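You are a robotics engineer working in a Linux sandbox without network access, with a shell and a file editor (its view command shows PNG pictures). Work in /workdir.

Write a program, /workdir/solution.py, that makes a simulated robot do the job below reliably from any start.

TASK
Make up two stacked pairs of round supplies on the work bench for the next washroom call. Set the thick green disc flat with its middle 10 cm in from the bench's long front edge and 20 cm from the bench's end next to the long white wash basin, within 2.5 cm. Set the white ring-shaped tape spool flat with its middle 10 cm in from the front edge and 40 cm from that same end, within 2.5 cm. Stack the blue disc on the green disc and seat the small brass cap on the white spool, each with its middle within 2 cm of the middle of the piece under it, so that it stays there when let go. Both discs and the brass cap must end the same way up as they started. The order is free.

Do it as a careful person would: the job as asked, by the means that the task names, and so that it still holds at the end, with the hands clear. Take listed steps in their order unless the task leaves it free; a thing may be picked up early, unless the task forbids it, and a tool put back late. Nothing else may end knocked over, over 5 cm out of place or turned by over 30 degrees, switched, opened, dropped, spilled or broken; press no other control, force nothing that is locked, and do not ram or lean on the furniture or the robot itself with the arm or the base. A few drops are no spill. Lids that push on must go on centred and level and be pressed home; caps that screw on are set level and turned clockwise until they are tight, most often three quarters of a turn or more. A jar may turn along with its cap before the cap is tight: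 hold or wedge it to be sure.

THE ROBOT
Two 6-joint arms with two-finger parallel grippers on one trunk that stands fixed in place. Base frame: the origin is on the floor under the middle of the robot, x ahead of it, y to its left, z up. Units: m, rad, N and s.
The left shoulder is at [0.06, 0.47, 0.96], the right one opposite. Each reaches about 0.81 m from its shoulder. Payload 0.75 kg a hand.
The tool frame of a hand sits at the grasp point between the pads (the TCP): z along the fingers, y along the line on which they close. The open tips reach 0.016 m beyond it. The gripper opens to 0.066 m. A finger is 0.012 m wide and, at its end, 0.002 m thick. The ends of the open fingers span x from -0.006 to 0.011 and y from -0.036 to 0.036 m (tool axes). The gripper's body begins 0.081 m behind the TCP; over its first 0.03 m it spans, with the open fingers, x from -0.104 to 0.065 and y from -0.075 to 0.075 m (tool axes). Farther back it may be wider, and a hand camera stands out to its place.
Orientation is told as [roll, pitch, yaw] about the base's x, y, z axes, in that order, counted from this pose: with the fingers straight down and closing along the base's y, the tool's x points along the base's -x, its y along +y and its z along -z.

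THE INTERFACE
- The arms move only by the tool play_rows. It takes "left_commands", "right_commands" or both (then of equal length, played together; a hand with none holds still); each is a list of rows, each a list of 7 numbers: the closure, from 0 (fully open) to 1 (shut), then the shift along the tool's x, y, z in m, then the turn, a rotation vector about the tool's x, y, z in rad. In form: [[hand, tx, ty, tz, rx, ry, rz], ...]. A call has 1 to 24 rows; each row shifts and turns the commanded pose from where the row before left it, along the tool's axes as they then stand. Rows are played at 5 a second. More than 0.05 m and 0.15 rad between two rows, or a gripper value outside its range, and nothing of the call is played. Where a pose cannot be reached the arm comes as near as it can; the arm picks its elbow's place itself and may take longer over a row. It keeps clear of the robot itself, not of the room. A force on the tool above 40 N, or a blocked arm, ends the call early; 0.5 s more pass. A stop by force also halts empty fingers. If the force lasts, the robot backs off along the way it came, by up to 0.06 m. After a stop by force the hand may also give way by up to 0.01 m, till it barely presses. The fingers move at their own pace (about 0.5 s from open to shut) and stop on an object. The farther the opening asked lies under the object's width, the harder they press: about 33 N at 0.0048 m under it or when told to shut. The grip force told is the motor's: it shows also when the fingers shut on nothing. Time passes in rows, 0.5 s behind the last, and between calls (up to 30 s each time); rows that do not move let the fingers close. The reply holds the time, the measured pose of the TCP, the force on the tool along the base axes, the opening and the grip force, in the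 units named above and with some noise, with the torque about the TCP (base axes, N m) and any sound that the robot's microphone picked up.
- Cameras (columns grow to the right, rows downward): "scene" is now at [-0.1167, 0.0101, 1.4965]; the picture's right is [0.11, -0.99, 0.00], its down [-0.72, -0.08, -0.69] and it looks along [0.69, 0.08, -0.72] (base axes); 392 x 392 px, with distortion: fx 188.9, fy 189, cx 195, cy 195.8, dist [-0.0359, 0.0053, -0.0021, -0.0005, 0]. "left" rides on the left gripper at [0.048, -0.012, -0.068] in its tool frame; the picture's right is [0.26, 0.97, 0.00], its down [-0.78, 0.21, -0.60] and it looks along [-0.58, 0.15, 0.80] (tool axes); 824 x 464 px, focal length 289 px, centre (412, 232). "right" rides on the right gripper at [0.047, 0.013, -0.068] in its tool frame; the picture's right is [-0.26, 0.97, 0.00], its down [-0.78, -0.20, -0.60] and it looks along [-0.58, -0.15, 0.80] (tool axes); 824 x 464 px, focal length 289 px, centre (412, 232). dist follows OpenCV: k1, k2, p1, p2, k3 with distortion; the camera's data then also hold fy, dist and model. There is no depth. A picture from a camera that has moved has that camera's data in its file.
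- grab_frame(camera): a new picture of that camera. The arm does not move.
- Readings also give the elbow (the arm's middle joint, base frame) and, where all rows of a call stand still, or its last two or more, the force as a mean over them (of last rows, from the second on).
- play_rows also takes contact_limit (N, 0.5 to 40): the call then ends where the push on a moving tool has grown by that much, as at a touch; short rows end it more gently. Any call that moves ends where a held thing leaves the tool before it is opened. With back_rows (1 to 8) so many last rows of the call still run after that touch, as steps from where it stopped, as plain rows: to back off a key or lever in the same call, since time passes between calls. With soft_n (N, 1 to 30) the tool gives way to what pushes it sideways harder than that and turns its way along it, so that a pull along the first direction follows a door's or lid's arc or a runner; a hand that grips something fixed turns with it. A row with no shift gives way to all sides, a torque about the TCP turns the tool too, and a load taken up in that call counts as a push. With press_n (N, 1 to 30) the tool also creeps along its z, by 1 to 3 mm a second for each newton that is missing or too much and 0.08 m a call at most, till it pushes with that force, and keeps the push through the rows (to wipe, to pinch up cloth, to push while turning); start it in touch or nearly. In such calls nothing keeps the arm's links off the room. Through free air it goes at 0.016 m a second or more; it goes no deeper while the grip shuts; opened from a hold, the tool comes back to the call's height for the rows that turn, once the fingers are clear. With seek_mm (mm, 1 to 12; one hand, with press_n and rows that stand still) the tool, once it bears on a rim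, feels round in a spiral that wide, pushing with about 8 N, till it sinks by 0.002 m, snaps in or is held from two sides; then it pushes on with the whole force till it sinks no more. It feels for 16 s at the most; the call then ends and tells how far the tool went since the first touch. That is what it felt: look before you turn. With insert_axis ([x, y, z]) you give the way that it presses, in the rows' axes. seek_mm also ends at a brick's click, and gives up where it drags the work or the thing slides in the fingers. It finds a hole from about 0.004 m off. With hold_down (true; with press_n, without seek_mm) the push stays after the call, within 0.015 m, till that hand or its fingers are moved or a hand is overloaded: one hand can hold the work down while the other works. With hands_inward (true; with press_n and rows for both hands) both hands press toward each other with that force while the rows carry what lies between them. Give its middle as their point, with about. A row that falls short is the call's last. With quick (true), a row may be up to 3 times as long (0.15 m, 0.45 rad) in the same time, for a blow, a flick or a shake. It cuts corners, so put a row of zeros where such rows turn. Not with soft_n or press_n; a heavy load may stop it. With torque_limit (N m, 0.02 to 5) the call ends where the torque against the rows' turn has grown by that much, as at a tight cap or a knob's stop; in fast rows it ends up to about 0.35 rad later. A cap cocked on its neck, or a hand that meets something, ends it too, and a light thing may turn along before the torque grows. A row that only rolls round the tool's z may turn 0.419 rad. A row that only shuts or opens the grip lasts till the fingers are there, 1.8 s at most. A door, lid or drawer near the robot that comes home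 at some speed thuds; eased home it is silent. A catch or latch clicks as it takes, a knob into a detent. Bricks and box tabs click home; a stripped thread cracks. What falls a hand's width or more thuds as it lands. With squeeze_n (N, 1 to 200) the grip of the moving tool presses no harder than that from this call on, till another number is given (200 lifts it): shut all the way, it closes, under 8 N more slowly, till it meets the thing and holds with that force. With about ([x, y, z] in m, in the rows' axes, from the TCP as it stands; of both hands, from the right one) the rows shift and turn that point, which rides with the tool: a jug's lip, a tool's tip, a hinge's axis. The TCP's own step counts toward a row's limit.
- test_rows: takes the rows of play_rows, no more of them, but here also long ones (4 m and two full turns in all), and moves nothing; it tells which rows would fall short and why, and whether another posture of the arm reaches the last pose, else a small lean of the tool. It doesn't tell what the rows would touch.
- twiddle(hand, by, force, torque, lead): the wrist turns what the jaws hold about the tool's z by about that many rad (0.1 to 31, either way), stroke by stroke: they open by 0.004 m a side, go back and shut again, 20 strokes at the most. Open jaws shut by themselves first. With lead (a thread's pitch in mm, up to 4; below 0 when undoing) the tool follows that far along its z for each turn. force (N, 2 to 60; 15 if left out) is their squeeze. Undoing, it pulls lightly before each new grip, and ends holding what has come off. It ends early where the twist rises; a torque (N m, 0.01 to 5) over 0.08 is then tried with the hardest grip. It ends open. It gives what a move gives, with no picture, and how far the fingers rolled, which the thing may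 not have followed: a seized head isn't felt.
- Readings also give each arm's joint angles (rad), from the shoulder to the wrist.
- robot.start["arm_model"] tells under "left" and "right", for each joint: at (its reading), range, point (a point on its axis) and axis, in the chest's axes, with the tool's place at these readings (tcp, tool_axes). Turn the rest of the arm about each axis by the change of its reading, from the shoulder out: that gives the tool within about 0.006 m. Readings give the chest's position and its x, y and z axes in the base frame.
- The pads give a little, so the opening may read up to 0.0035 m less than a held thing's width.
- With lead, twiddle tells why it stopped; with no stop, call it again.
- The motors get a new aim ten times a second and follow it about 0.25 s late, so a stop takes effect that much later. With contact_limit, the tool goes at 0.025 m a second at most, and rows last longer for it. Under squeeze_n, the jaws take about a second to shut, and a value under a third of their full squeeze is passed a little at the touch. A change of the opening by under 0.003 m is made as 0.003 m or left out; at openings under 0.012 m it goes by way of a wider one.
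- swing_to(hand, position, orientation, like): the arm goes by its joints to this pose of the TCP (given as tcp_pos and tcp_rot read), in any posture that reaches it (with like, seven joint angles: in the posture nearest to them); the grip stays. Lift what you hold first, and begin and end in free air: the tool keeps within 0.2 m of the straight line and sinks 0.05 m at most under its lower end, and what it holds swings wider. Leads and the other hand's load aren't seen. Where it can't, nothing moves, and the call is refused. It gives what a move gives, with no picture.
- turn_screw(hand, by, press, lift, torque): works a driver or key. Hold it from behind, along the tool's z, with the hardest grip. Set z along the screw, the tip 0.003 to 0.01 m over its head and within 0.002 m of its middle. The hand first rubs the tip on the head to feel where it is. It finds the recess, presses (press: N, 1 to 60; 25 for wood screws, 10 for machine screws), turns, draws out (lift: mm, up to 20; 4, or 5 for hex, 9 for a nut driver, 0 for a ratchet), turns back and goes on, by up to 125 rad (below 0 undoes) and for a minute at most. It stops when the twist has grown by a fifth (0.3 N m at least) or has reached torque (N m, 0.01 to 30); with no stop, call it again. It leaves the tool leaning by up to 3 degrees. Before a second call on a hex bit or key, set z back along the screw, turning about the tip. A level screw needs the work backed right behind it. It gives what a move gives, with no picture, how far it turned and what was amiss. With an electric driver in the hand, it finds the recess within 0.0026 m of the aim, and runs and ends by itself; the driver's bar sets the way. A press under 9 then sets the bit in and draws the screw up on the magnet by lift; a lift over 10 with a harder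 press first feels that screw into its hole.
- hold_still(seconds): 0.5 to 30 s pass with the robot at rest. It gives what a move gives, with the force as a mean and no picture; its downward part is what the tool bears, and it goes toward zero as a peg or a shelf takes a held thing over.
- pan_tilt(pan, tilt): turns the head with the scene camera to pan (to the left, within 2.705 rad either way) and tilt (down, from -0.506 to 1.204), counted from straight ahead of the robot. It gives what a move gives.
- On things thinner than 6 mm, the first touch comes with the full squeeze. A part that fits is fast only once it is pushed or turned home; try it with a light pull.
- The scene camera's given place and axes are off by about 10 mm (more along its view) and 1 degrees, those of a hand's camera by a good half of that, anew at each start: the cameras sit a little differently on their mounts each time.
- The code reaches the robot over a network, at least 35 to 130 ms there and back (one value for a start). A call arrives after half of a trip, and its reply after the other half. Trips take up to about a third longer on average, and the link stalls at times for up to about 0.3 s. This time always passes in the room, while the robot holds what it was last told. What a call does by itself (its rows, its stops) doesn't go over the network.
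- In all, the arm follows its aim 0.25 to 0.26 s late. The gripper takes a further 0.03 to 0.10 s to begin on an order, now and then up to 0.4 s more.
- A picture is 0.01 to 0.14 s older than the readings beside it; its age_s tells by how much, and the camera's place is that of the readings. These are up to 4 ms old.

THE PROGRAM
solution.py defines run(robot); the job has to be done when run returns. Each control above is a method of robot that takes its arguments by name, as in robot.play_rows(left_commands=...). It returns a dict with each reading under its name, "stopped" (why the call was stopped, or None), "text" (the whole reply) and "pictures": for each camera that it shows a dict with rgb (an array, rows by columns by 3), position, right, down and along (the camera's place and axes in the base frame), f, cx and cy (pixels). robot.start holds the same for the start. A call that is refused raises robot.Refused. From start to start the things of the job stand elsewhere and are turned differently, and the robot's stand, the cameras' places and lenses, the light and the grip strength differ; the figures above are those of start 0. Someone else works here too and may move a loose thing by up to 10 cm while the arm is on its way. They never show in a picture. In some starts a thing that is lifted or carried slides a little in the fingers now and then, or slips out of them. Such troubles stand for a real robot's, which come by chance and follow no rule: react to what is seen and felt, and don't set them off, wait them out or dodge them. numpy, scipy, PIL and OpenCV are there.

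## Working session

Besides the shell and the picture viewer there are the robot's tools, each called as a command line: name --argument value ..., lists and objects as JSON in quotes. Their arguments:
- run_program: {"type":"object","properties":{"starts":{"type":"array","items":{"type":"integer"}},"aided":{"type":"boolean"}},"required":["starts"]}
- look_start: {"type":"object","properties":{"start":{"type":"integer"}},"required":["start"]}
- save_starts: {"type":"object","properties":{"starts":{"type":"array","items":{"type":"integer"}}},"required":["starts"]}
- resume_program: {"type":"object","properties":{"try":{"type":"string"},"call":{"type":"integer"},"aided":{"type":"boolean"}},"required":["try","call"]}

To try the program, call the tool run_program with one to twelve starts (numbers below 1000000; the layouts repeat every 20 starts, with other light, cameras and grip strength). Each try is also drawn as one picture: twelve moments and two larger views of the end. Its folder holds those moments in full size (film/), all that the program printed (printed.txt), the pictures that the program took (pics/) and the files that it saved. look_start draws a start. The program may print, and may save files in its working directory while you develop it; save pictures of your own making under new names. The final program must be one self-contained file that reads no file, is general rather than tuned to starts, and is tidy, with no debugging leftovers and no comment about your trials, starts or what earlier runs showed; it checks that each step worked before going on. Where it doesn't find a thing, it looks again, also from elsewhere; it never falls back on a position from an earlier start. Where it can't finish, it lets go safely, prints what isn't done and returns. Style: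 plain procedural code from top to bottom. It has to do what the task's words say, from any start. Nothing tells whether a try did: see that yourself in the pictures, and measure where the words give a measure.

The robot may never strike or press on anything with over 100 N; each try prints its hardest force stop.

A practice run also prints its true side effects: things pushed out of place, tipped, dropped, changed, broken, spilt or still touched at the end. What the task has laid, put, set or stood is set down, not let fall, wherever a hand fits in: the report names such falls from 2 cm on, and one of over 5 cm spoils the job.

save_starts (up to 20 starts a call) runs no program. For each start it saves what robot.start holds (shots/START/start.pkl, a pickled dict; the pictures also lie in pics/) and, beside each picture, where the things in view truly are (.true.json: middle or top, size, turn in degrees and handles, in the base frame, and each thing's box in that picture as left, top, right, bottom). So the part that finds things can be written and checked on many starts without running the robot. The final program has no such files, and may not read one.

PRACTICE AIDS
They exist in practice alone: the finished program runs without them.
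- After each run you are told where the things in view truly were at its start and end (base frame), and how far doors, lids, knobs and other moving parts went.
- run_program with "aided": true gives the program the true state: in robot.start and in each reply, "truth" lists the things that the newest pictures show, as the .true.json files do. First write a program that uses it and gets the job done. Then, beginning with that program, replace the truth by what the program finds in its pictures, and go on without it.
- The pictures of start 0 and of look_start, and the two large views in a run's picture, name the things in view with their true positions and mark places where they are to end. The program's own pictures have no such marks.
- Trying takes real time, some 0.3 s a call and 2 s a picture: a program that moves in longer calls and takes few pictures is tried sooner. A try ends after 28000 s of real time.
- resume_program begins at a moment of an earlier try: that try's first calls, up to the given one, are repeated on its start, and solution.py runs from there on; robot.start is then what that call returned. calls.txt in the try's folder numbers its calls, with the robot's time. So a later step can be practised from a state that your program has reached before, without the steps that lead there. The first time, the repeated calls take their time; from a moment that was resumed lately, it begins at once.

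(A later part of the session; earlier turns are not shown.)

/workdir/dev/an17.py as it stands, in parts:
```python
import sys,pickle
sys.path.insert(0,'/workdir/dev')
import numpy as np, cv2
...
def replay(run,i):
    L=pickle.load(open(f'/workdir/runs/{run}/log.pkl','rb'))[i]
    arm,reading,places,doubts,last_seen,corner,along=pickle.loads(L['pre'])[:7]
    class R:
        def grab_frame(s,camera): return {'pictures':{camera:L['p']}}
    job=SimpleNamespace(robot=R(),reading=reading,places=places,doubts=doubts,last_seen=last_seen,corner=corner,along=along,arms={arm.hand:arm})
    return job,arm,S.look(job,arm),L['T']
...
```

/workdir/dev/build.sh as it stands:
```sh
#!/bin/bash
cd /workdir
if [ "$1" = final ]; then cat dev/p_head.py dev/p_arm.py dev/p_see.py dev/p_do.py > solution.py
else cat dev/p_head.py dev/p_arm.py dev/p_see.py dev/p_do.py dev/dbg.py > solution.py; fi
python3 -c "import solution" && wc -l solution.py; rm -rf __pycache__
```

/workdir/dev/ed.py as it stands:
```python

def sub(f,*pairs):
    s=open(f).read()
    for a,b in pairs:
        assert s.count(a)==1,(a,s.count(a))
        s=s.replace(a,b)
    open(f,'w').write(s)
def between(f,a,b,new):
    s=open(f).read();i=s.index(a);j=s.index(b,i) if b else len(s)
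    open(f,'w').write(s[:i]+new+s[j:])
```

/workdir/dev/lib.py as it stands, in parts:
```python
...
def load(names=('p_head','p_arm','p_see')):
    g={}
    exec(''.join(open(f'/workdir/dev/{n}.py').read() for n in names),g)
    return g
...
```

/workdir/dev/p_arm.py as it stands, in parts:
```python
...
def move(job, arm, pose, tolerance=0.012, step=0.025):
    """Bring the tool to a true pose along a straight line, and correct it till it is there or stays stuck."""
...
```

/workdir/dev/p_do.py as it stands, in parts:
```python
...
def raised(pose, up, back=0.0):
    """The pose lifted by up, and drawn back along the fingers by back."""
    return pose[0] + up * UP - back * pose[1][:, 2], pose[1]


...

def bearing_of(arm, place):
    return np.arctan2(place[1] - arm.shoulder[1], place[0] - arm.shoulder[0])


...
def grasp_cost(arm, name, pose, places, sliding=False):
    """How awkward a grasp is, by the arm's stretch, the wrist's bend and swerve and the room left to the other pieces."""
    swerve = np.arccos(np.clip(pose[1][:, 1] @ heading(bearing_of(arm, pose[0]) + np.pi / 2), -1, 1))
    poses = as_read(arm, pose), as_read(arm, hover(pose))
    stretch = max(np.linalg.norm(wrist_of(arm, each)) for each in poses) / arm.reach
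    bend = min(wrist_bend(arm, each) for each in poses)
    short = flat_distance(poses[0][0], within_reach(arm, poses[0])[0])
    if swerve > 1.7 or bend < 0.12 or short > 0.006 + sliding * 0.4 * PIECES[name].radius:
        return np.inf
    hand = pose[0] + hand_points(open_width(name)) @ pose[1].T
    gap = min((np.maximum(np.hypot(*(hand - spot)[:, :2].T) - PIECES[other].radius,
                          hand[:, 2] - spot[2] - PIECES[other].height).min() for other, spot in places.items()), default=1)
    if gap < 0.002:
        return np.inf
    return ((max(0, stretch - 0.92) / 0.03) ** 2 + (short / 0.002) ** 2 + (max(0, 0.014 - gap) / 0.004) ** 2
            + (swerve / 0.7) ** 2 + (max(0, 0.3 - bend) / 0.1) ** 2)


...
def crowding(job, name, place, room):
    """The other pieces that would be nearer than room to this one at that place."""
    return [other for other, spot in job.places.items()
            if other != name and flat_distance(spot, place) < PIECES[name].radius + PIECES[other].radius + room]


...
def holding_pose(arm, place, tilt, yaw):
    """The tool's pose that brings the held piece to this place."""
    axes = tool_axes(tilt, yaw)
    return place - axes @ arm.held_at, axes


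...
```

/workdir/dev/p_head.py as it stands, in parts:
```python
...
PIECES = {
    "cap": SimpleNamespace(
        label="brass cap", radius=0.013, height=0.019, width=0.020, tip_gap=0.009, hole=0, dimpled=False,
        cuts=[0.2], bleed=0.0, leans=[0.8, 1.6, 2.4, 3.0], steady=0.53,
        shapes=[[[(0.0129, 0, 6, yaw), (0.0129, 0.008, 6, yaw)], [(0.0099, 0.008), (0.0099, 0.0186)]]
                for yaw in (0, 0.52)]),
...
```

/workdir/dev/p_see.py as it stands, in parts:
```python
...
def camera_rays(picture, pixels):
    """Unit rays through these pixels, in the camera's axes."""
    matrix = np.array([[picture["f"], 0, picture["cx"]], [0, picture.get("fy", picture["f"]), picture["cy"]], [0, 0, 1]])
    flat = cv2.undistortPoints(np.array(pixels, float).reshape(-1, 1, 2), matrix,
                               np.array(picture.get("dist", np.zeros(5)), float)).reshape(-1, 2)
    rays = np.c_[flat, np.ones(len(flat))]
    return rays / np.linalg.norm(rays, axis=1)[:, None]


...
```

run_program --starts '[1,8,15,7,12,19]' --aided true

```text
start 1: the program ran to its end; ended at 432 s after 263 calls; force stops 0; side effects: none; picture: runs/035_start1/film.png
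truly, at the start (base frame, m): rim block middle [0.635, -0.219, 0.871], turned 86.0 degrees; thread tape spool middle [0.578, 0.376, 0.867], turned -173.0 degrees; cistern tablet middle [0.603, -0.042, 0.869], turned -118.0 degrees; brass stop end middle [0.603, 0.239, 0.869], turned 93.0 degrees
truly, at the end (base frame, m): rim block middle [0.597, -0.112, 0.871], turned 96.0 degrees; thread tape spool middle [0.578, 0.376, 0.867], turned -173.0 degrees; cistern tablet middle [0.596, -0.112, 0.891], turned -23.0 degrees; brass stop end middle [0.603, 0.239, 0.869], turned 93.0 degrees
truly, parts that move: floor cleaner trigger turns from 0 (shut) to 20 (open) degrees: -0 at the start, -0 to -0 on the way, -0 at the end; kitchen scale tare button slides from 0 (shut) to 2 (open) mm: -0 at the start, -0 to -0 on the way, -0 at the end; glass cleaner trigger turns from 0 (shut) to 20 (open) degrees: -0 at the start, -0 to -0 on the way, -0 at the end; sprayer relief button slides from 0 (shut) to 4 (open) mm: -0 at the start, -0 to -0 on the way, -0 at the end
DROP blue [28.2 12.4  0. ]
Note: the blue disc slipped out of the right hand.
Note: the blue disc has tipped.
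Note: the blue disc has tipped.
DROP blue [33.6  7.1  0. ]
Note: the blue disc slipped out of the right hand.
Note: the blue disc has tipped.
Note: the blue disc has tipped.
Both stacks are in place.

start 8: the program ran to its end; ended at 384 s after 238 calls; force stops 1, the hardest at 40 N; side effects: none; picture: runs/035_start8/film.png
truly, at the start (base frame, m): rim block middle [0.646, -0.194, 0.871], turned 2.0 degrees; thread tape spool middle [0.583, 0.262, 0.867], turned 116.0 degrees; cistern tablet middle [0.66, -0.005, 0.869], turned 18.0 degrees; brass stop end middle [0.568, 0.144, 0.869], turned 99.0 degrees
truly, at the end (base frame, m): rim block middle [0.599, -0.109, 0.871], turned 12.0 degrees; thread tape spool middle [0.583, 0.262, 0.867], turned 116.0 degrees; cistern tablet middle [0.599, -0.109, 0.891], turned 91.0 degrees; brass stop end middle [0.568, 0.144, 0.869], turned 99.0 degrees
truly, parts that move: floor cleaner trigger turns from 0 (shut) to 20 (open) degrees: -0 at the start, -0 to -0 on the way, -0 at the end; kitchen scale tare button slides from 0 (shut) to 2 (open) mm: -0 at the start, -0 to -0 on the way, -0 at the end; glass cleaner trigger turns from 0 (shut) to 20 (open) degrees: -0 at the start, -0 to -0 on the way, -0 at the end
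DROP blue [27.3 -9.6  0. ]
Note: the blue disc slipped out of the right hand.
Note: the blue disc has tipped.
DROP blue [-15.9 -30.5   0. ]
Note: the blue disc slipped out of the right hand.
Note: the blue disc has tipped.
Note: the blue disc has tipped.
Both stacks are in place.

start 15: the program ran to its end; ended at 324 s after 204 calls; force stops 0; side effects: none; picture: runs/035_start15/film.png
truly, at the start (base frame, m): rim block middle [0.558, -0.205, 0.871], turned 71.0 degrees; thread tape spool middle [0.551, 0.333, 0.867], turned -134.0 degrees; cistern tablet middle [0.57, 0.02, 0.869], turned 166.0 degrees; brass stop end middle [0.545, 0.166, 0.869], turned 8.0 degrees
truly, at the end (base frame, m): rim block middle [0.597, -0.109, 0.871], turned 77.0 degrees; thread tape spool middle [0.551, 0.333, 0.867], turned -134.0 degrees; cistern tablet middle [0.597, -0.107, 0.891], turned -71.0 degrees; brass stop end middle [0.545, 0.166, 0.869], turned 8.0 degrees
truly, parts that move: floor cleaner trigger turns from 0 (shut) to 20 (open) degrees: -0 at the start, -0 to -0 on the way, -0 at the end; kitchen scale tare button slides from 0 (shut) to 2 (open) mm: -0 at the start, -0 to -0 on the way, -0 at the end; glass cleaner trigger turns from 0 (shut) to 20 (open) degrees: -0 at the start, -0 to -0 on the way, -0 at the end
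DROP blue [-18.3  24.4   0. ]
Note: the blue disc slipped out of the right hand.
Note: the blue disc has tipped.
Note: the blue disc has tipped.
DROP blue [ 12.  -26.3   0. ]
Note: the blue disc slipped out of the right hand.
Note: the blue disc has tipped.
Both stacks are in place.

start 7: the program ran to its end; ended at 488 s after 286 calls; force stops 0; side effects: none; picture: runs/035_start7/film.png
truly, at the start (base frame, m): rim block middle [0.58, -0.254, 0.871], turned -157.0 degrees; work bench top [0.877, 0.5, 0.86], turned -90.0 degrees; thread tape spool middle [0.615, 0.332, 0.867], turned 7.0 degrees; cistern tablet middle [0.528, 0.009, 0.869], turned 130.0 degrees; brass stop end middle [0.587, 0.157, 0.869], turned -101.0 degrees
truly, at the end (base frame, m): rim block middle [0.6, -0.109, 0.871], turned -141.0 degrees; thread tape spool middle [0.615, 0.332, 0.867], turned 7.0 degrees; cistern tablet middle [0.6, -0.109, 0.891], turned 42.0 degrees; brass stop end middle [0.587, 0.157, 0.869], turned -101.0 degrees
truly, parts that move: floor cleaner trigger turns from 0 (shut) to 20 (open) degrees: -0 at the start, -0 to -0 on the way, -0 at the end; kitchen scale tare button slides from 0 (shut) to 2 (open) mm: -0 at the start, -0 to -0 on the way, -0 at the end; glass cleaner trigger turns from 0 (shut) to 20 (open) degrees: -0 at the start, -0 to -0 on the way, -0 at the end
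Note: the green disc slipped out of the right hand.
DROP blue [-25.3 -11.9   0. ]
Note: the blue disc slipped out of the right hand.
Note: the blue disc has tipped.
Note: the blue disc slipped out of the right hand.
Note: the blue disc has tipped.
Note: the blue disc has tipped.
Note: the blue disc has tipped.
DROP blue [-26.4 -21.6   0. ]
Note: the blue disc slipped out of the right hand.
Note: the blue disc has tipped.
Both stacks are in place.

start 12: the program ran to its end; ended at 408 s after 252 calls; force stops 0; side effects: none; picture: runs/035_start12/film.png
truly, at the start (base frame, m): rim block middle [0.533, -0.206, 0.871], turned -1.0 degrees; thread tape spool middle [0.557, 0.353, 0.867], turned 170.0 degrees; cistern tablet middle [0.601, -0.048, 0.869], turned -175.0 degrees; brass stop end middle [0.574, 0.202, 0.869], turned 150.0 degrees
truly, at the end (base frame, m): rim block middle [0.602, -0.111, 0.871], turned 6.0 degrees; thread tape spool middle [0.557, 0.353, 0.867], turned 170.0 degrees; cistern tablet middle [0.602, -0.111, 0.891], turned -38.0 degrees; brass stop end middle [0.574, 0.202, 0.869], turned 150.0 degrees
truly, parts that move: floor cleaner trigger turns from 0 (shut) to 20 (open) degrees: -0 at the start, -0 to -0 on the way, -0 at the end; kitchen scale tare button slides from 0 (shut) to 2 (open) mm: -0 at the start, -0 to -0 on the way, -0 at the end; glass cleaner trigger turns from 0 (shut) to 20 (open) degrees: -0 at the start, -0 to -0 on the way, -0 at the end
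DROP blue [-13.2 -27.9   0. ]
Note: the blue disc slipped out of the right hand.
Note: the blue disc has tipped.
Note: the blue disc has tipped.
DROP blue [25.7 15.4  0. ]
Note: the blue disc slipped out of the right hand.
Note: the blue disc has tipped.
Note: the blue disc has tipped.
Both stacks are in place.

start 19: the program ran to its end; ended at 332 s after 211 calls; force stops 0; side effects: none; picture: runs/035_start19/film.png
truly, at the start (base frame, m): rim block middle [0.533, -0.165, 0.871], turned 35.0 degrees; work bench top [0.877, 0.5, 0.86], turned -90.0 degrees; thread tape spool middle [0.535, 0.321, 0.867], turned 113.0 degrees; cistern tablet middle [0.524, -0.062, 0.869], turned 119.0 degrees; brass stop end middle [0.55, 0.21, 0.869], turned 100.0 degrees
truly, at the end (base frame, m): rim block middle [0.594, -0.109, 0.871], turned 34.0 degrees; thread tape spool middle [0.535, 0.321, 0.867], turned 113.0 degrees; cistern tablet middle [0.595, -0.11, 0.891], turned 59.0 degrees; brass stop end middle [0.55, 0.21, 0.869], turned 100.0 degrees
truly, parts that move: floor cleaner trigger turns from 0 (shut) to 20 (open) degrees: -0 at the start, -0 to -0 on the way, -0 at the end; kitchen scale tare button slides from 0 (shut) to 2 (open) mm: -0 at the start, -0 to -0 on the way, -0 at the end; glass cleaner trigger turns from 0 (shut) to 20 (open) degrees: -0 at the start, -0 to -0 on the way, -0 at the end
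DROP blue [23.6 21.4  0. ]
Note: the blue disc slipped out of the right hand.
Note: the blue disc has tipped.
DROP blue [-25.9  22.6   0. ]
Note: the blue disc slipped out of the right hand.
Note: the blue disc has tipped.
Note: the blue disc has tipped.
Both stacks are in place.
```

```bash
cd /workdir; mkdir -p dev/bak6; cp dev/p_*.py dev/bak6/; dev/build.sh final; awk 'length>120{print FILENAME":"FNR": "length": "$0}' dev/p_*.py; python3 -m pyflakes solution.py 2>&1 | head; python3 - <<'EOF'
import ast,re
src=open('/workdir/solution.py').read()
t=ast.parse(src)
for n in t.body:
    if isinstance(n,ast.FunctionDef):
        c=len(re.findall(r'\b'+n.name+r'\b',src))
        if c<2: print('unused fn',n.name)
        names=[x for x in ast.walk(n) if isinstance(x,ast.Name)]
        st={x.id for x in names if isinstance(x.ctx,ast.Store)}|{a.arg for a in n.args.args}
        ld={x.id for x in names if isinstance(x.ctx,ast.Load)}
        if st-ld-{'_'}: print(n.name,'unused',st-ld-{'_'})
    if isinstance(n,ast.Assign):
        for x in ast.walk(n.targets[0]):
            if isinstance(x,ast.Name) and len(re.findall(r'\b'+x.id+r'\b',src))<2: print('unused const',x.id)
kw={k.arg for n in ast.walk(t) if isinstance(n,ast.Call) and getattr(n.func,'id','')=='SimpleNamespace' for k in n.keywords}
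at={n.attr for n in ast.walk(t) if isinstance(n,ast.Attribute) and isinstance(n.ctx,ast.Load)}
print('unused fields',kw-at, {n.attr for n in ast.walk(t) if isinstance(n,ast.Attribute) and isinstance(n.ctx,ast.Store)}-at)
EOF
```

```text
1376 solution.py
dev/p_do.py:55: 122:     """How awkward a grasp is, by the arm's stretch, the wrist's bend and swerve and the room left to the other pieces."""
dev/p_do.py:65: 123:                           hand[:, 2] - spot[2] - PIECES[other].height).min() for other, spot in places.items()), default=1)
dev/p_do.py:133: 121:     return [other for other in crowding(job, name, job.places[name], -0.006) if PIECES[other].width < PIECES[name].width]
dev/p_do.py:199: 124:     hindering = {other for name, stretch in far.items() for point in stretch for other in crowding(job, name, point, 0.025)}
dev/p_do.py:375: 127:     lifted = raised(holding_pose(arm, origin, plan.tilt, plan.yaw_up), 0.75 * (height - origin[2]), 0.3 * (height - origin[2]))
dev/p_do.py:377: 124:     move(job, arm, holding_pose(arm, np.r_[plan.target[:2], height], plan.tilt, plan.yaw_down), tolerance=0.006, step=0.015)
dev/p_see.py:6: 121:     matrix = np.array([[picture["f"], 0, picture["cx"]], [0, picture.get("fy", picture["f"]), picture["cy"]], [0, 0, 1]])
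dev/p_see.py:411: 121:     """Sweep the stretch from a start on the bench's top outward. Lists where it first lies along an edge, if it does."""
python3.13: No module named pyflakes
unused fields set() set()
```

```bash
cd /workdir; python3 - <<'EOF'
import glob,pickle,collections,json
c=collections.Counter();fs=[]
for f in glob.glob('shots/*/start.pkl'):
    s=pickle.load(open(f,'rb'))
    for k,p in s['pictures'].items():
        c[k,tuple(sorted(p)),p['rgb'].shape]+=1
        if k!='scene': fs.append((p['f'],p['cx'],p['cy']))
for f in glob.glob('runs/03*/log.pkl'):
    L=pickle.load(open(f,'rb'))
    for l in L[:2]:
        p=l['p'];c['run',tuple(sorted(p)),p['rgb'].shape]+=1;fs.append((p['f'],p['cx'],p['cy']))
for k,v in c.items(): print(k,v)
import numpy as np
print(np.min(fs,0),np.max(fs,0))
EOF
```

```text
('scene', ('age_s', 'along', 'cx', 'cy', 'dist', 'down', 'f', 'fy', 'model', 'position', 'rgb', 'right'), (392, 392, 3)) 20
('right', ('age_s', 'along', 'cx', 'cy', 'down', 'f', 'position', 'rgb', 'right'), (464, 824, 3)) 20
('left', ('age_s', 'along', 'cx', 'cy', 'down', 'f', 'position', 'rgb', 'right'), (464, 824, 3)) 20
('run', ('age_s', 'along', 'cx', 'cy', 'down', 'f', 'position', 'rgb', 'right'), (464, 824, 3)) 106
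[288.6 412.  232. ] [288.6 412.  232. ]
```

```bash
cd /workdir; python3 - <<'EOF'
import sys; sys.path.insert(0,'dev')
from ed import *
between('dev/p_see.py','    matrix = np.array([[picture["f"], 0','    rays = np.c_[flat',
'''    flat = (np.reshape(pixels, (-1, 2)) - [picture["cx"], picture["cy"]]) / picture["f"]
''')
sub('dev/p_see.py',
('''"""Sweep the stretch from a start on the bench's top outward. Lists where it first lies along an edge, if it does."""''',
 '''"""Sweep the stretch outward from a start on the bench's top. Lists where it first lies along an edge, if at all."""'''))
sub('dev/p_do.py',
('''"""How awkward a grasp is, by the arm's stretch, the wrist's bend and swerve and the room left to the other pieces."""''',
 '''"""How awkward a grasp is, by the arm's stretch, the wrist's bend and swerve, and the room to the other pieces."""'''),
('''    gap = min((np.maximum(np.hypot(*(hand - spot)[:, :2].T) - PIECES[other].radius,
                          hand[:, 2] - spot[2] - PIECES[other].height).min() for other, spot in places.items()), default=1)
''','''    gap = min((clearance(hand, other, spot) for other, spot in places.items()), default=1)
'''),
('''def bearing_of(arm, place):''','''def clearance(points, name, place):
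    """How far these points keep from a piece, beside it or over it."""
    offsets = points - place
    return np.maximum(np.hypot(*offsets[:, :2].T) - PIECES[name].radius, offsets[:, 2] - PIECES[name].height).min()


def bearing_of(arm, place):'''),
('''    return [other for other in crowding(job, name, job.places[name], -0.006) if PIECES[other].width < PIECES[name].width]''',
'''    return [other for other in crowding(job, name, job.places[name], -0.006)
            if PIECES[other].width < PIECES[name].width]'''),
('''    hindering = {other for name, stretch in far.items() for point in stretch for other in crowding(job, name, point, 0.025)}''',
'''    hindering = {other for name, stretch in far.items() for point in stretch
                 for other in crowding(job, name, point, 0.025)}'''),
('''    lifted = raised(holding_pose(arm, origin, plan.tilt, plan.yaw_up), 0.75 * (height - origin[2]), 0.3 * (height - origin[2]))
    move(job, arm, lifted, tolerance=0.005, step=0.01)
    move(job, arm, holding_pose(arm, np.r_[plan.target[:2], height], plan.tilt, plan.yaw_down), tolerance=0.006, step=0.015)
''','''    lift = height - origin[2]
    lifted = raised(holding_pose(arm, origin, plan.tilt, plan.yaw_up), 0.75 * lift, 0.3 * lift)
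    over_target = holding_pose(arm, np.r_[plan.target[:2], height], plan.tilt, plan.yaw_down)
    move(job, arm, lifted, tolerance=0.005, step=0.01)
    move(job, arm, over_target, tolerance=0.006, step=0.015)
'''))
EOF
awk 'length>120{print FILENAME":"FNR": "length": "$0}' dev/p_*.py; dev/build.sh; python3 - <<'EOF'
import sys;sys.path.insert(0,'/workdir/dev')
from an17 import *
job,arm,v,T=replay('035_start1',5);print({n:(f.place-T[n])*1e3 for n,f in v.found.items()})
EOF
cat > dev/score.py <<'EOF'
import sys,glob,re,os
for p in sys.argv[1:]:
    for r in sorted(glob.glob('/workdir/runs/'+p)): print(r,os.listdir(r))
EOF
python3 dev/score.py 035_start1
```

```text
1442 solution.py
{'green': array([ 3.1, -1.2, -0.8])}
/workdir/runs/035_start1 ['film', 'calls.txt', 'solution.py', 'trace.txt', 'printed.txt', 'pics', 'log.pkl', 'film.png']
```

run_program --starts '[140,141,142,143,144,145,146,147,148,149,150,151]' --aided true

```text
start 140: the program ran to its end; ended at 238 s after 147 calls; force stops 0; side effects: none; picture: runs/036_start140/film.png
truly, at the start (base frame, m): rim block middle [0.563, -0.231, 0.871], turned 148.0 degrees; thread tape spool middle [0.592, 0.421, 0.867], turned -105.0 degrees; cistern tablet middle [0.615, 0.074, 0.869], turned 67.0 degrees; brass stop end middle [0.582, 0.268, 0.869], turned 98.0 degrees
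truly, at the end (base frame, m): rim block middle [0.6, -0.061, 0.871], turned 160.0 degrees; thread tape spool middle [0.599, 0.138, 0.867], turned -131.0 degrees; cistern tablet middle [0.6, -0.063, 0.891], turned 81.0 degrees; brass stop end middle [0.601, 0.139, 0.884], turned 86.0 degrees
truly, parts that move: kitchen scale tare button slides from 0 (shut) to 2 (open) mm: -0 at the start, -0 to -0 on the way, -0 at the end; floor cleaner trigger turns from 0 (shut) to 20 (open) degrees: -0 at the start, -0 to -0 on the way, -0 at the end; glass cleaner trigger turns from 0 (shut) to 20 (open) degrees: -0 at the start, -0 to -0 on the way, -0 at the end; scrubber on-off key slides from 0 (shut) to 4 (open) mm: -0 at the start, -0 to -0 on the way, -0 at the end
Both stacks are in place.

start 141: the program ran to its end; ended at 245 s after 156 calls; force stops 0; side effects: none; picture: runs/036_start141/film.png
truly, at the start (base frame, m): rim block middle [0.635, -0.219, 0.871], turned 86.0 degrees; thread tape spool middle [0.578, 0.376, 0.867], turned -173.0 degrees; cistern tablet middle [0.603, -0.042, 0.869], turned -118.0 degrees; brass stop end middle [0.603, 0.239, 0.869], turned 93.0 degrees
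truly, at the end (base frame, m): rim block middle [0.6, -0.11, 0.871], turned 96.0 degrees; thread tape spool middle [0.599, 0.089, 0.867], turned 162.0 degrees; cistern tablet middle [0.601, -0.109, 0.891], turned -137.0 degrees; brass stop end middle [0.599, 0.087, 0.884], turned 90.0 degrees
truly, parts that move: floor cleaner trigger turns from 0 (shut) to 20 (open) degrees: -0 at the start, -0 to -0 on the way, -0 at the end; kitchen scale tare button slides from 0 (shut) to 2 (open) mm: -0 at the start, -0 to -0 on the way, -0 at the end; glass cleaner trigger turns from 0 (shut) to 20 (open) degrees: -0 at the start, -0 to -0 on the way, -0 at the end; scrubber on-off key slides from 0 (shut) to 4 (open) mm: -0 at the start, -0 to -0 on the way, -0 at the end; scrubber brush turns from 0 (shut) to 360 (open) degrees: 0 at the start, 0 to 0 on the way, 0 at the end
Both stacks are in place.

start 142: the program ran to its end; ended at 214 s after 135 calls; force stops 0; side effects: none; picture: runs/036_start142/film.png
truly, at the start (base frame, m): rim block middle [0.653, -0.339, 0.871], turned -1.0 degrees; thread tape spool middle [0.581, 0.205, 0.867], turned 87.0 degrees; cistern tablet middle [0.53, -0.207, 0.869], turned 130.0 degrees; brass stop end middle [0.552, 0.092, 0.869], turned 133.0 degrees
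truly, at the end (base frame, m): rim block middle [0.601, -0.157, 0.871], turned 18.0 degrees; thread tape spool middle [0.597, 0.038, 0.867], turned 75.0 degrees; cistern tablet middle [0.603, -0.157, 0.891], turned 131.0 degrees; brass stop end middle [0.597, 0.037, 0.884], turned 129.0 degrees
truly, parts that move: floor cleaner trigger turns from 0 (shut) to 20 (open) degrees: -0 at the start, -0 to -0 on the way, -0 at the end; kitchen scale tare button slides from 0 (shut) to 2 (open) mm: -0 at the start, -0 to -0 on the way, -0 at the end; glass cleaner trigger turns from 0 (shut) to 20 (open) degrees: -0 at the start, -0 to -0 on the way, -0 at the end
Both stacks are in place.

start 143: the program ran to its end; ended at 243 s after 154 calls; force stops 0; side effects: none; picture: runs/036_start143/film.png
truly, at the start (base frame, m): rim block middle [0.645, -0.182, 0.871], turned 100.0 degrees; thread tape spool middle [0.553, 0.407, 0.867], turned 73.0 degrees; cistern tablet middle [0.6, 0.073, 0.869], turned 162.0 degrees; brass stop end middle [0.549, 0.272, 0.869], turned -47.0 degrees
truly, at the end (base frame, m): rim block middle [0.596, -0.062, 0.871], turned 112.0 degrees; thread tape spool middle [0.6, 0.14, 0.867], turned 33.0 degrees; cistern tablet middle [0.598, -0.062, 0.891], turned 150.0 degrees; brass stop end middle [0.601, 0.139, 0.884], turned -62.0 degrees
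truly, parts that move: kitchen scale tare button slides from 0 (shut) to 2 (open) mm: -0 at the start, -0 to -0 on the way, -0 at the end; floor cleaner trigger turns from 0 (shut) to 20 (open) degrees: -0 at the start, -0 to -0 on the way, -0 at the end; glass cleaner trigger turns from 0 (shut) to 20 (open) degrees: -0 at the start, -0 to -0 on the way, -0 at the end; scrubber brush turns from 0 (shut) to 360 (open) degrees: 0 at the start, 0 to 0 on the way, 0 at the end
Both stacks are in place.

start 144: the program ran to its end; ended at 255 s after 158 calls; force stops 0; side effects: none; picture: runs/036_start144/film.png
truly, at the start (base frame, m): rim block middle [0.53, -0.173, 0.871], turned -141.0 degrees; thread tape spool middle [0.563, 0.418, 0.867], turned 44.0 degrees; cistern tablet middle [0.617, 0.024, 0.869], turned -22.0 degrees; brass stop end middle [0.583, 0.311, 0.869], turned 19.0 degrees
truly, at the end (base frame, m): rim block middle [0.601, -0.058, 0.871], turned -135.0 degrees; thread tape spool middle [0.602, 0.146, 0.867], turned 17.0 degrees; cistern tablet middle [0.601, -0.058, 0.891], turned -34.0 degrees; brass stop end middle [0.601, 0.145, 0.884], turned 6.0 degrees
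truly, parts that move: floor cleaner trigger turns from 0 (shut) to 20 (open) degrees: -0 at the start, -0 to -0 on the way, -0 at the end; kitchen scale tare button slides from 0 (shut) to 2 (open) mm: -0 at the start, -0 to -0 on the way, -0 at the end; glass cleaner trigger turns from 0 (shut) to 20 (open) degrees: -0 at the start, -0 to -0 on the way, -0 at the end; scrubber on-off key slides from 0 (shut) to 4 (open) mm: -0 at the start, -0 to -0 on the way, -0 at the end; scrubber brush turns from 0 (shut) to 360 (open) degrees: 0 at the start, 0 to 0 on the way, 0 at the end
Both stacks are in place.

start 145: the program ran to its end; ended at 213 s after 136 calls; force stops 0; side effects: none; picture: runs/036_start145/film.png
truly, at the start (base frame, m): rim block middle [0.687, -0.15, 0.871], turned 150.0 degrees; thread tape spool middle [0.584, 0.247, 0.867], turned 134.0 degrees; cistern tablet middle [0.53, 0.001, 0.869], turned 8.0 degrees; brass stop end middle [0.565, 0.164, 0.869], turned 52.0 degrees
truly, at the end (base frame, m): rim block middle [0.611, -0.117, 0.871], turned 156.0 degrees; thread tape spool middle [0.602, 0.094, 0.867], turned 122.0 degrees; cistern tablet middle [0.61, -0.118, 0.891], turned -3.0 degrees; brass stop end middle [0.602, 0.094, 0.884], turned 49.0 degrees
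truly, parts that move: floor cleaner trigger turns from 0 (shut) to 20 (open) degrees: -0 at the start, -0 to -0 on the way, -0 at the end; kitchen scale tare button slides from 0 (shut) to 2 (open) mm: -0 at the start, -0 to -0 on the way, -0 at the end; glass cleaner trigger turns from 0 (shut) to 20 (open) degrees: -0 at the start, -0 to -0 on the way, -0 at the end; sprayer relief button slides from 0 (shut) to 4 (open) mm: -0 at the start, -0 to -0 on the way, -0 at the end
Both stacks are in place.

start 146: the program ran to its end; ended at 243 s after 162 calls; force stops 0; side effects: none; picture: runs/036_start146/film.png
truly, at the start (base frame, m): rim block middle [0.651, -0.147, 0.871], turned 32.0 degrees; work bench top [0.877, 0.55, 0.86], turned -90.0 degrees; thread tape spool middle [0.572, 0.341, 0.867], turned 94.0 degrees; cistern tablet middle [0.535, 0.161, 0.869], turned -39.0 degrees; brass stop end middle [0.55, 0.276, 0.869], turned -30.0 degrees
truly, at the end (base frame, m): rim block middle [0.599, -0.058, 0.871], turned 41.0 degrees; thread tape spool middle [0.6, 0.144, 0.867], turned 79.0 degrees; cistern tablet middle [0.596, -0.058, 0.891], turned -56.0 degrees; brass stop end middle [0.6, 0.144, 0.884], turned -45.0 degrees
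truly, parts that move: kitchen scale tare button slides from 0 (shut) to 2 (open) mm: -0 at the start, -0 to -0 on the way, -0 at the end; floor cleaner trigger turns from 0 (shut) to 20 (open) degrees: -0 at the start, -0 to -0 on the way, -0 at the end; glass cleaner trigger turns from 0 (shut) to 20 (open) degrees: -0 at the start, -0 to -0 on the way, -0 at the end; scrubber on-off key slides from 0 (shut) to 4 (open) mm: -0 at the start, -0 to -0 on the way, -0 at the end
Both stacks are in place.

start 147: the program ran to its end; ended at 211 s after 128 calls; force stops 0; side effects: none; picture: runs/036_start147/film.png
truly, at the start (base frame, m): rim block middle [0.58, -0.254, 0.871], turned -157.0 degrees; thread tape spool middle [0.615, 0.332, 0.867], turned 7.0 degrees; cistern tablet middle [0.528, 0.009, 0.869], turned 130.0 degrees; brass stop end middle [0.587, 0.157, 0.869], turned -101.0 degrees
truly, at the end (base frame, m): rim block middle [0.598, -0.109, 0.871], turned -145.0 degrees; thread tape spool middle [0.604, 0.091, 0.867], turned -13.0 degrees; cistern tablet middle [0.598, -0.11, 0.891], turned 118.0 degrees; brass stop end middle [0.604, 0.091, 0.884], turned -110.0 degrees
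truly, parts that move: floor cleaner trigger turns from 0 (shut) to 20 (open) degrees: -0 at the start, -0 to -0 on the way, -0 at the end; kitchen scale tare button slides from 0 (shut) to 2 (open) mm: -0 at the start, -0 to -0 on the way, -0 at the end; glass cleaner trigger turns from 0 (shut) to 20 (open) degrees: -0 at the start, -0 to -0 on the way, -0 at the end; scrubber on-off key slides from 0 (shut) to 4 (open) mm: -0 at the start, -0 to -0 on the way, -0 at the end; scrubber brush turns from 0 (shut) to 360 (open) degrees: 0 at the start, 0 to 0 on the way, 0 at the end
Both stacks are in place.

start 148: the program ran to its end; ended at 274 s after 167 calls; force stops 2, the hardest at 40 N; side effects: none; picture: runs/036_start148/film.png
truly, at the start (base frame, m): rim block middle [0.646, -0.194, 0.871], turned 2.0 degrees; work bench top [0.877, 0.5, 0.86], turned -90.0 degrees; thread tape spool middle [0.583, 0.262, 0.867], turned 116.0 degrees; cistern tablet middle [0.66, -0.005, 0.869], turned 18.0 degrees; brass stop end middle [0.568, 0.144, 0.869], turned 99.0 degrees
truly, at the end (base frame, m): rim block middle [0.599, -0.11, 0.871], turned 8.0 degrees; thread tape spool middle [0.601, 0.092, 0.867], turned 102.0 degrees; cistern tablet middle [0.603, -0.109, 0.891], turned 2.0 degrees; brass stop end middle [0.603, 0.091, 0.884], turned 97.0 degrees
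truly, parts that move: floor cleaner trigger turns from 0 (shut) to 20 (open) degrees: -0 at the start, -0 to -0 on the way, -0 at the end; kitchen scale tare button slides from 0 (shut) to 2 (open) mm: -0 at the start, -0 to -0 on the way, -0 at the end; glass cleaner trigger turns from 0 (shut) to 20 (open) degrees: -0 at the start, -0 to -0 on the way, -0 at the end; scrubber on-off key slides from 0 (shut) to 4 (open) mm: -0 at the start, -0 to -0 on the way, -0 at the end
Note: the blue disc slipped out of the right hand.
Both stacks are in place.

start 149: the program ran to its end; ended at 252 s after 156 calls; force stops 0; side effects: none; picture: runs/036_start149/film.png
truly, at the start (base frame, m): rim block middle [0.602, -0.168, 0.871], turned 151.0 degrees; thread tape spool middle [0.562, 0.294, 0.867], turned 74.0 degrees; cistern tablet middle [0.664, 0.03, 0.869], turned 116.0 degrees; brass stop end middle [0.56, 0.229, 0.869], turned -50.0 degrees
truly, at the end (base frame, m): rim block middle [0.602, -0.062, 0.871], turned 160.0 degrees; thread tape spool middle [0.599, 0.145, 0.867], turned 79.0 degrees; cistern tablet middle [0.603, -0.062, 0.891], turned 117.0 degrees; brass stop end middle [0.597, 0.145, 0.884], turned -56.0 degrees
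truly, parts that move: kitchen scale tare button slides from 0 (shut) to 2 (open) mm: -0 at the start, -0 to -0 on the way, -0 at the end; floor cleaner trigger turns from 0 (shut) to 20 (open) degrees: -0 at the start, -0 to -0 on the way, -0 at the end; glass cleaner trigger turns from 0 (shut) to 20 (open) degrees: -0 at the start, -0 to -0 on the way, -0 at the end
Both stacks are in place.

start 150: the program ran to its end; ended at 214 s after 125 calls; force stops 0; side effects: none; picture: runs/036_start150/film.png
truly, at the start (base frame, m): rim block middle [0.629, -0.309, 0.871], turned 49.0 degrees; work bench top [0.877, 0.45, 0.86], turned -90.0 degrees; thread tape spool middle [0.553, 0.171, 0.867], turned -110.0 degrees; cistern tablet middle [0.639, -0.082, 0.869], turned -32.0 degrees; brass stop end middle [0.564, 0.099, 0.869], turned 154.0 degrees
truly, at the end (base frame, m): rim block middle [0.601, -0.159, 0.871], turned 63.0 degrees; thread tape spool middle [0.599, 0.041, 0.867], turned -116.0 degrees; cistern tablet middle [0.6, -0.159, 0.891], turned -50.0 degrees; brass stop end middle [0.598, 0.042, 0.884], turned 151.0 degrees
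truly, parts that move: floor cleaner trigger turns from 0 (shut) to 20 (open) degrees: -0 at the start, -0 to -0 on the way, -0 at the end; kitchen scale tare button slides from 0 (shut) to 2 (open) mm: -0 at the start, -0 to -0 on the way, -0 at the end; glass cleaner trigger turns from 0 (shut) to 20 (open) degrees: -0 at the start, -0 to -0 on the way, -0 at the end
Both stacks are in place.

start 151: the program ran to its end; ended at 299 s after 187 calls; force stops 0; side effects: none; picture: runs/036_start151/film.png
truly, at the start (base frame, m): rim block middle [0.536, -0.174, 0.871], turned 99.0 degrees; thread tape spool middle [0.577, 0.373, 0.867], turned -62.0 degrees; cistern tablet middle [0.678, 0.056, 0.869], turned -30.0 degrees; brass stop end middle [0.57, 0.28, 0.869], turned -168.0 degrees; strength tester pen middle [0.782, 0.222, 0.869], turned -90.0 degrees
truly, at the end (base frame, m): rim block middle [0.608, -0.066, 0.871], turned 105.0 degrees; thread tape spool middle [0.604, 0.147, 0.867], turned -83.0 degrees; cistern tablet middle [0.61, -0.068, 0.891], turned -61.0 degrees; brass stop end middle [0.602, 0.148, 0.884], turned -177.0 degrees
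truly, parts that move: kitchen scale tare button slides from 0 (shut) to 2 (open) mm: -0 at the start, -0 to -0 on the way, -0 at the end; floor cleaner trigger turns from 0 (shut) to 20 (open) degrees: -0 at the start, -0 to -0 on the way, -0 at the end; glass cleaner trigger turns from 0 (shut) to 20 (open) degrees: -0 at the start, -0 to -0 on the way, -0 at the end; scrubber on-off key slides from 0 (shut) to 4 (open) mm: -0 at the start, -0 to -0 on the way, -0 at the end
Note: the blue disc slipped out of the left hand.
Both stacks are in place.
```

```bash
cd /workdir; sed -n 1,75p runs/036_start145/trace.txt | cut -c1-250; grep -n "STOP" runs/036_start148/trace.txt | cut -c1-200
```

```text
        opening 0.0879 0.0659 0.0 [-0.3 -0.2 -0.2] 
        opening 0.066 0.0659 0.1 [ 0.3  1.2 -0.7] 
        opening 0.0879 0.0659 0.1 [-0.1 -0.1 -0.1] 
        opening 0.066 0.0659 0.0 [-0.3  0.7  0. ] 
   10.9 move l [ 400.  240. 1100.]  err [-1.7 -0.8  4.6] elb 1.61 j4 -0.2 j5 1.22 F [-8.5, 7.8, -5.8] op 0.0659  
        LOOK 0 l tw [-2.7 -0.6  3.9] eye 0.95  |cap [571 166 860][6 2 0] 0.95 d9 |blue [534   5 862][4 4 2] 0.98 d9 |spool [587 249 863][3 2 3] 1.00 d8
        bench [502.4] [] {}
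   14.2 move l [ 360.  380. 1120.]  err [-4.3  1.9  4.2] elb 1.77 j4 -0.0 j5 1.40 F [10.3, -5.5, 6.3] op 0.0659  
   16.8 move r [ 420. -220. 1060.]  err [-0.7  0.   4.4] elb 1.60 j4 -0.2 j5 1.15 F [-9.1, -10.0, -4.0] op 0.0659  
        LOOK 1 r tw [ 2.   3.3 -1.5] eye 0.99  |cap [571 174 861][ 6 10  1] 0.98 d13 |blue [533   6 865][3 5 5] 0.97 d8 |spool [585 248 865][1 1 5] 1.00 d13 |green [ 686 -146  868][-1  4  8] 0.97 d9
        bench [502.4 506.9] [-302.7] {'green': array([ 606.3, -102.3,  863.8]), 'spool': array([604.1,  97.7, 863.8])}
   20.4 move r [ 360. -380. 1120.]  err [-2.9 -1.6  3.8] elb 1.83 j4 -0.1 j5 1.32 F [10.6, 5.4, 5.2] op 0.0659  
   24.0 move l [ 440.  100. 1040.]  err [ 0.1  0.  -1.2] elb 1.20 j4 -0.3 j5 1.24 F [-12.2, 14.8, -7.7] op 0.0659  
        LOOK 2 l tw [-2.7 -0.7  3.9] eye 0.99  |cap [571 166 861][6 2 1] 0.88 d7 |blue [535   4 864][5 3 4] 0.99 d6 |spool [589 248 863][5 1 3] 1.00 d7
        bench [502.4 506.9 505.2] [-302.7] {'green': array([ 606.5, -102.4,  863.4]), 'spool': array([604.8,  97.6, 863.4])}
   28.5 move l [ 360.  380. 1120.]  err [-0.4  0.2  2.2] elb 1.77 j4 -0.0 j5 1.40 F [10.4, -4.2, 5.9] op 0.0659  
   30.6 move r [ 440. -320. 1040.]  err [0.5 0.4 1.2] elb 1.74 j4 -0.1 j5 1.12 F [-10.8, -6.2, -3.4] op 0.0659  
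        LOOK 3 r tw [ 2.7  2.9 -1.6] eye 0.99  |blue [533   3 865][3 2 5] 0.98 d9 |green [ 687 -149  866][0 1 6] 0.76 d10
        bench [502.4 506.9 505.2 507.2] [-302.7 -309. ] {'green': array([ 607. , -105.4,  863.8]), 'spool': array([605. ,  94.5, 863.8])}
PLAN ('green', 'right', array([ 687.2, -149. ,  866.3]), array([ 607. , -105.4,  863.8]), None, 'tilt 40 yaw 27 34 cost 3.3')
   34.5 move r [ 652.8 -166.5  952.9]  err [-0.6  0.1 -4.5] elb 1.04 j4 -0.1 j5 0.69 F [-17.5, -10.4, -0.9] op 0.0659  
        opening 0.066 0.0659 0.1 [0.3 0.3 0.3] 
        LOOK 4 r tw [ 2.6  3.  -1.8] eye 0.99  |green [ 686 -140  866][-1 10  6] 0.96 d3
   38.1 move r [ 669.8 -147.9  913.6]  err [ 0.7  0.9 -0.2] elb 0.90 j4 -0.1 j5 0.68 F [-22.6, -13.6, -1.1] op 0.0659  
        LOOK 5 r tw [ 2.7  3.3 -2.2] eye 0.99  |green [ 686 -139  866][-1 11  6] 0.97 d2
   40.0 move r [ 679.9 -142.1  887.4]  err [-1.6 -0.4 -2.1] elb 0.85 j4 -0.1 j5 0.66 F [-21.4, -11.5, 1.4] op 0.0659  
        LOOK 6 r tw [ 2.6  2.9 -2.3] eye 0.99  |green [ 686 -139  865][-1 11  5] 0.90 d2
        opening 0 0.0498 18.5 [1.  0.8 0.6] 
   43.8 move r [ 676.  -143.4  905. ]  err [ -2.7  -1.2 -18.8] elb 0.87 j4 -0.1 j5 0.68 F [26.2, 14.7, -5.0] op 0.0498  
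   45.2 move r [ 676.  -143.4  905. ]  err [-2.2  0.  -9.2] elb 0.86 j4 -0.1 j5 0.69 F [1.2, 0.9, -8.8] op 0.0498  
   46.1 move r [ 676.  -143.4  905. ] trim err [-0.6 -0.8 -0.9] elb 0.83 j4 -0.1 j5 0.71 F [1.2, 1.5, -9.1] op 0.0498  
   48.5 move r [ 600.1 -110.   905.4]  err [-0.1 -0.3  0.1] elb 1.23 j4 -0.1 j5 0.51 F [20.4, 13.7, -3.6] op 0.0498  
        LOOK 7 r tw [ 2.1  3.3 -2.9] eye 0.99  |green [ 606 -106  885][-2 12  5] 0.89 d1 held_at [ 8.   0.2 20.3]
   50.3 move r [ 601.3 -109.4  891.7]  err [0.1 0.9 4.8] elb 1.24 j4 -0.0 j5 0.48 F [0.7, 0.3, 5.8] op 0.0498  
   51.3 move r [ 601.3 -109.4  891.7] trim err [0.1 0.2 0.2] elb 1.26 j4 -0.0 j5 0.44 F [2.9, 2.6, 4.1] op 0.0498  
        LOOK 8 r tw [ 2.3  3.1 -3. ] eye 0.99  |green [ 607 -106  872][-3 11  6] 0.76 d1 held_at [ 8.9  0.2 18.8]
   53.1 move r [ 600.6 -109.8  880.7] TOUCH [-0.3 -0.4 -6.5] err [0.5 0.2 4.7] elb 1.28 j4 -0.0 j5 0.41 F [-1.5, -1.1, 7.4] op 0.0498  
        relax [0.3 0.2 0.1] [7.3, 6.9, 2.4] 
        opening 0.066 0.0658 0.1 [0.1 0.1 0. ] 
   57.0 move r [ 595.9 -113.   912.9]  err [-1.1  0.1 -0.3] elb 1.29 j4 -0.0 j5 0.46 F [19.1, 13.9, -4.8] op 0.0658  
   58.8 move r [ 573.7 -127.8  950.5]  err [0.  0.8 2.7] elb 1.39 j4 -0.0 j5 0.49 F [15.5, 12.3, -4.0] op 0.0658  
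        opening 0.066 0.0658 0.0 [-0.1 -0.2  0.1] 
        LOOK 9 r tw [ 2.1  2.8 -1.9] eye 0.99  |spool [581 253 865][-3  6  5] 1.00 d13 |green [ 608 -106  866][-3 11  6] 0.90 d3
PLAN ('spool', 'left', array([588.7, 248.1, 863.2]), array([605. ,  94.5, 863.8]), None, 'tilt 30 yaw -23 -35 cost 1.3')
   65.3 move r [ 360. -380. 1120.]  err [-3.1 -0.3  9.9] elb 1.81 j4 -0.1 j5 1.33 F [3.6, 3.0, -6.5] op 0.0658  
   68.7 move l [561.1 259.7 948.2]  err [ 0.3  1.1 -1.4] elb 1.52 j4 -0.0 j5 0.76 F [-14.5, 6.0, -0.6] op 0.0659  
        opening 0.065 0.0659 0.1 [ 0.5 -0.4  0.4] 
        LOOK 10 l tw [-2.8 -0.8  3.9] eye 0.99  |cap [569 163 859][ 4 -1 -1] 0.98 d4 |spool [587 246 861][ 3 -1  1] 0.99 d3
   72.6 move l [574.4 251.6 908.9]  err [-0.2  0.2 -1.1] elb 1.50 j4 -0.0 j5 0.68 F [-13.2, 5.5, 0.9] op 0.0659  
        LOOK 11 l tw [-2.6 -0.9  3.5] eye 0.99  |cap [568 163 860][ 3 -1  0] 0.96 d3 |spool [587 246 861][ 3 -1  1] 0.98 d2
   74.9 move l [582.8 247.9 881. ]  err [-0.1 -0.   0.1] elb 1.49 j4 -0.0 j5 0.63 F [-13.7, 6.7, 2.0] op 0.0659  
        LOOK 12 l tw [-2.6 -0.9  3.1] eye 0.99  |cap [567 163 860][ 2 -1  0] 0.80 d3 |spool [587 246 861][ 3 -1  1] 0.97 d2
        opening 0 0.0399 19.1 [ 2.  -1.3  1.2] 
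   79.3 move l [580.7 248.3 911.7]  err [ -2.1   0.8 -10.1] elb 1.47 j4 -0.0 j5 0.70 F [1.0, 0.2, -9.7] op 0.0399  
   80.7 move l [580.7 248.3 911.7] trim err [-1.  -0.7 -3.1] elb 1.46 j4 -0.0 j5 0.71 F [0.7, -0.5, -6.9] op 0.0399  
   84.3 move l [601.4  97.  911.4]  err [-1.5 -0.5  0.4] elb 0.80 j4 0.0 j5 1.01 F [-23.9, 17.2, -2.9] op 0.0399  
        LOOK 13 l tw [-2.7 -1.1  4.6] eye 0.99  |spool [603  95 890][4 0 2] 0.94 d1 |green [ 616 -114  862][5 3 2] 0.74 d8 held_at [ 9.1  0.1 20.1]
   86.2 move l [603.1  95.7 888.6]  err [-0.1 -0.7  0.2] elb 0.82 j4 0.0 j5 0.96 F [2.6, -3.6, 6.1] op 0.0399  
        LOOK 14 l tw [-2.7 -0.8  6.1] eye 0.99  |spool [605  93 867][ 3 -1  2] 0.93 d1 held_at [ 9.1  0.2 20.1]
   88.0 move l [601.3  97.1 878.2] TOUCH [-0.5  0.5 -5.7] err [ 1.2 -1.6  4.9] elb 0.85 j4 0.0 j5 0.92 F [22.0, -16.1, 2.7] op 0.0399  
        relax [0. 0. 0.] [12.6, -8.8, -0.1] 
        opening 0.065 0.065 0.2 [-0.3 -0.2  0.1] 
   91.9 move l [597.9  98.1 911.8]  err [-0.2  1.  -7.8] elb 0.86 j4 0.0 j5 0.96 F [-0.4, 0.7, -8.8] op 0.065  
   93.7 move l [580.8 109.4 948.2]  err [ 0.5  0.8 -0.8] elb 0.96 j4 0.0 j5 0.98 F [21.4, -14.5, 0.0] op 0.065  
        opening 0.066 0.065 0.1 [-0.2  0.2  0.1] 
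        LOOK 15 l tw [-2.7 -0.3  4.5] eye 0.99  |blue [535   0 860][ 5 -1  0] 0.70 d5 |spool [605  94 862][3 0 2] 0.98 d3
PLAN ('blue', 'right', array([534.6,  -0. , 860. ]), array([ 608.5, -106.5,  888. ]), 'green', 'tilt 30 yaw 45 34 cost 1.2')
   99.8 move l [ 360.  380. 1120.]  err [-5.3  2.1  7.2] elb 1.78 j4 -0.0 j5 1.39 F [11.7, -4.0, 6.4] op 0.065  
  104.4 move r [513.3 -21.1 946.4]  err [ 0.1 -0.3 -1.3] elb 0.99 j4 -0.0 j5 0.93 F [-16.5, -17.3, -3.4] op 0.0658  
        opening 0.065 0.0658 0.1 [0.  0.2 0.1] 
        LOOK 16 r tw [ 1.6  3.5 -1.5] eye 0.99  |blue [529  11 864][-1 10  4] 0.97 d3 |spool [599 103 864][-3  9  4] 1.00 d6 |green [ 608 -105  864][-3 12  4] 0.98 d4
  107.4 move r [513.3 -21.1 946.4] trim err [1.6 0.3 0.6] elb 0.97 j4 -0.1 j5 0.93 F [-16.1, -19.1, -4.0] op 0.0658  
PLAN ('blue', 'right', array([528.7,  11.4, 864.2]), array([ 607.9, -105.1,  886.4]), 'green', 'tilt 30 yaw 46 34 cost 1.2')
  108.5 move r [507.8 -10.1 950.6]  err [1.2 0.6 0.7] elb 0.95 j4 -0.1 j5 0.93 F [-15.7, -17.3, -2.9] op 0.0658  
        opening 0.065 0.0658 0.1 [0.  0.2 0.2] 
44:   56.0 move r [537.6 -32.9 896.1]  err [114.5  19.1  -3.3] elb 0.50 j4 0.0 j5 0.66 F [-26.5, -19.8, -1.5] op 0.0429 STOP stopped in row 4 (right hand): the force on the tool passed its limit at 40
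46:   57.3 move r [537.6 -32.9 896.1]  err [113.7  18.8  12.7] elb 0.55 j4 -0.0 j5 0.63 F [-29.7, -22.6, -1.1] op 0.0429 STOP stopped in row 4 (right hand): the force on the tool passed its limit at 4
47:   62.0 move r [537.6 -32.9 896.1]  err [ 3.6 -3.2 11.2] elb 1.23 j4 -0.9 j5 0.66 F [-4.8, -4.8, -1.0] op 0.0 STOP stopped in row 15 (right hand): the held thing left the tool; the commanded pose i
```

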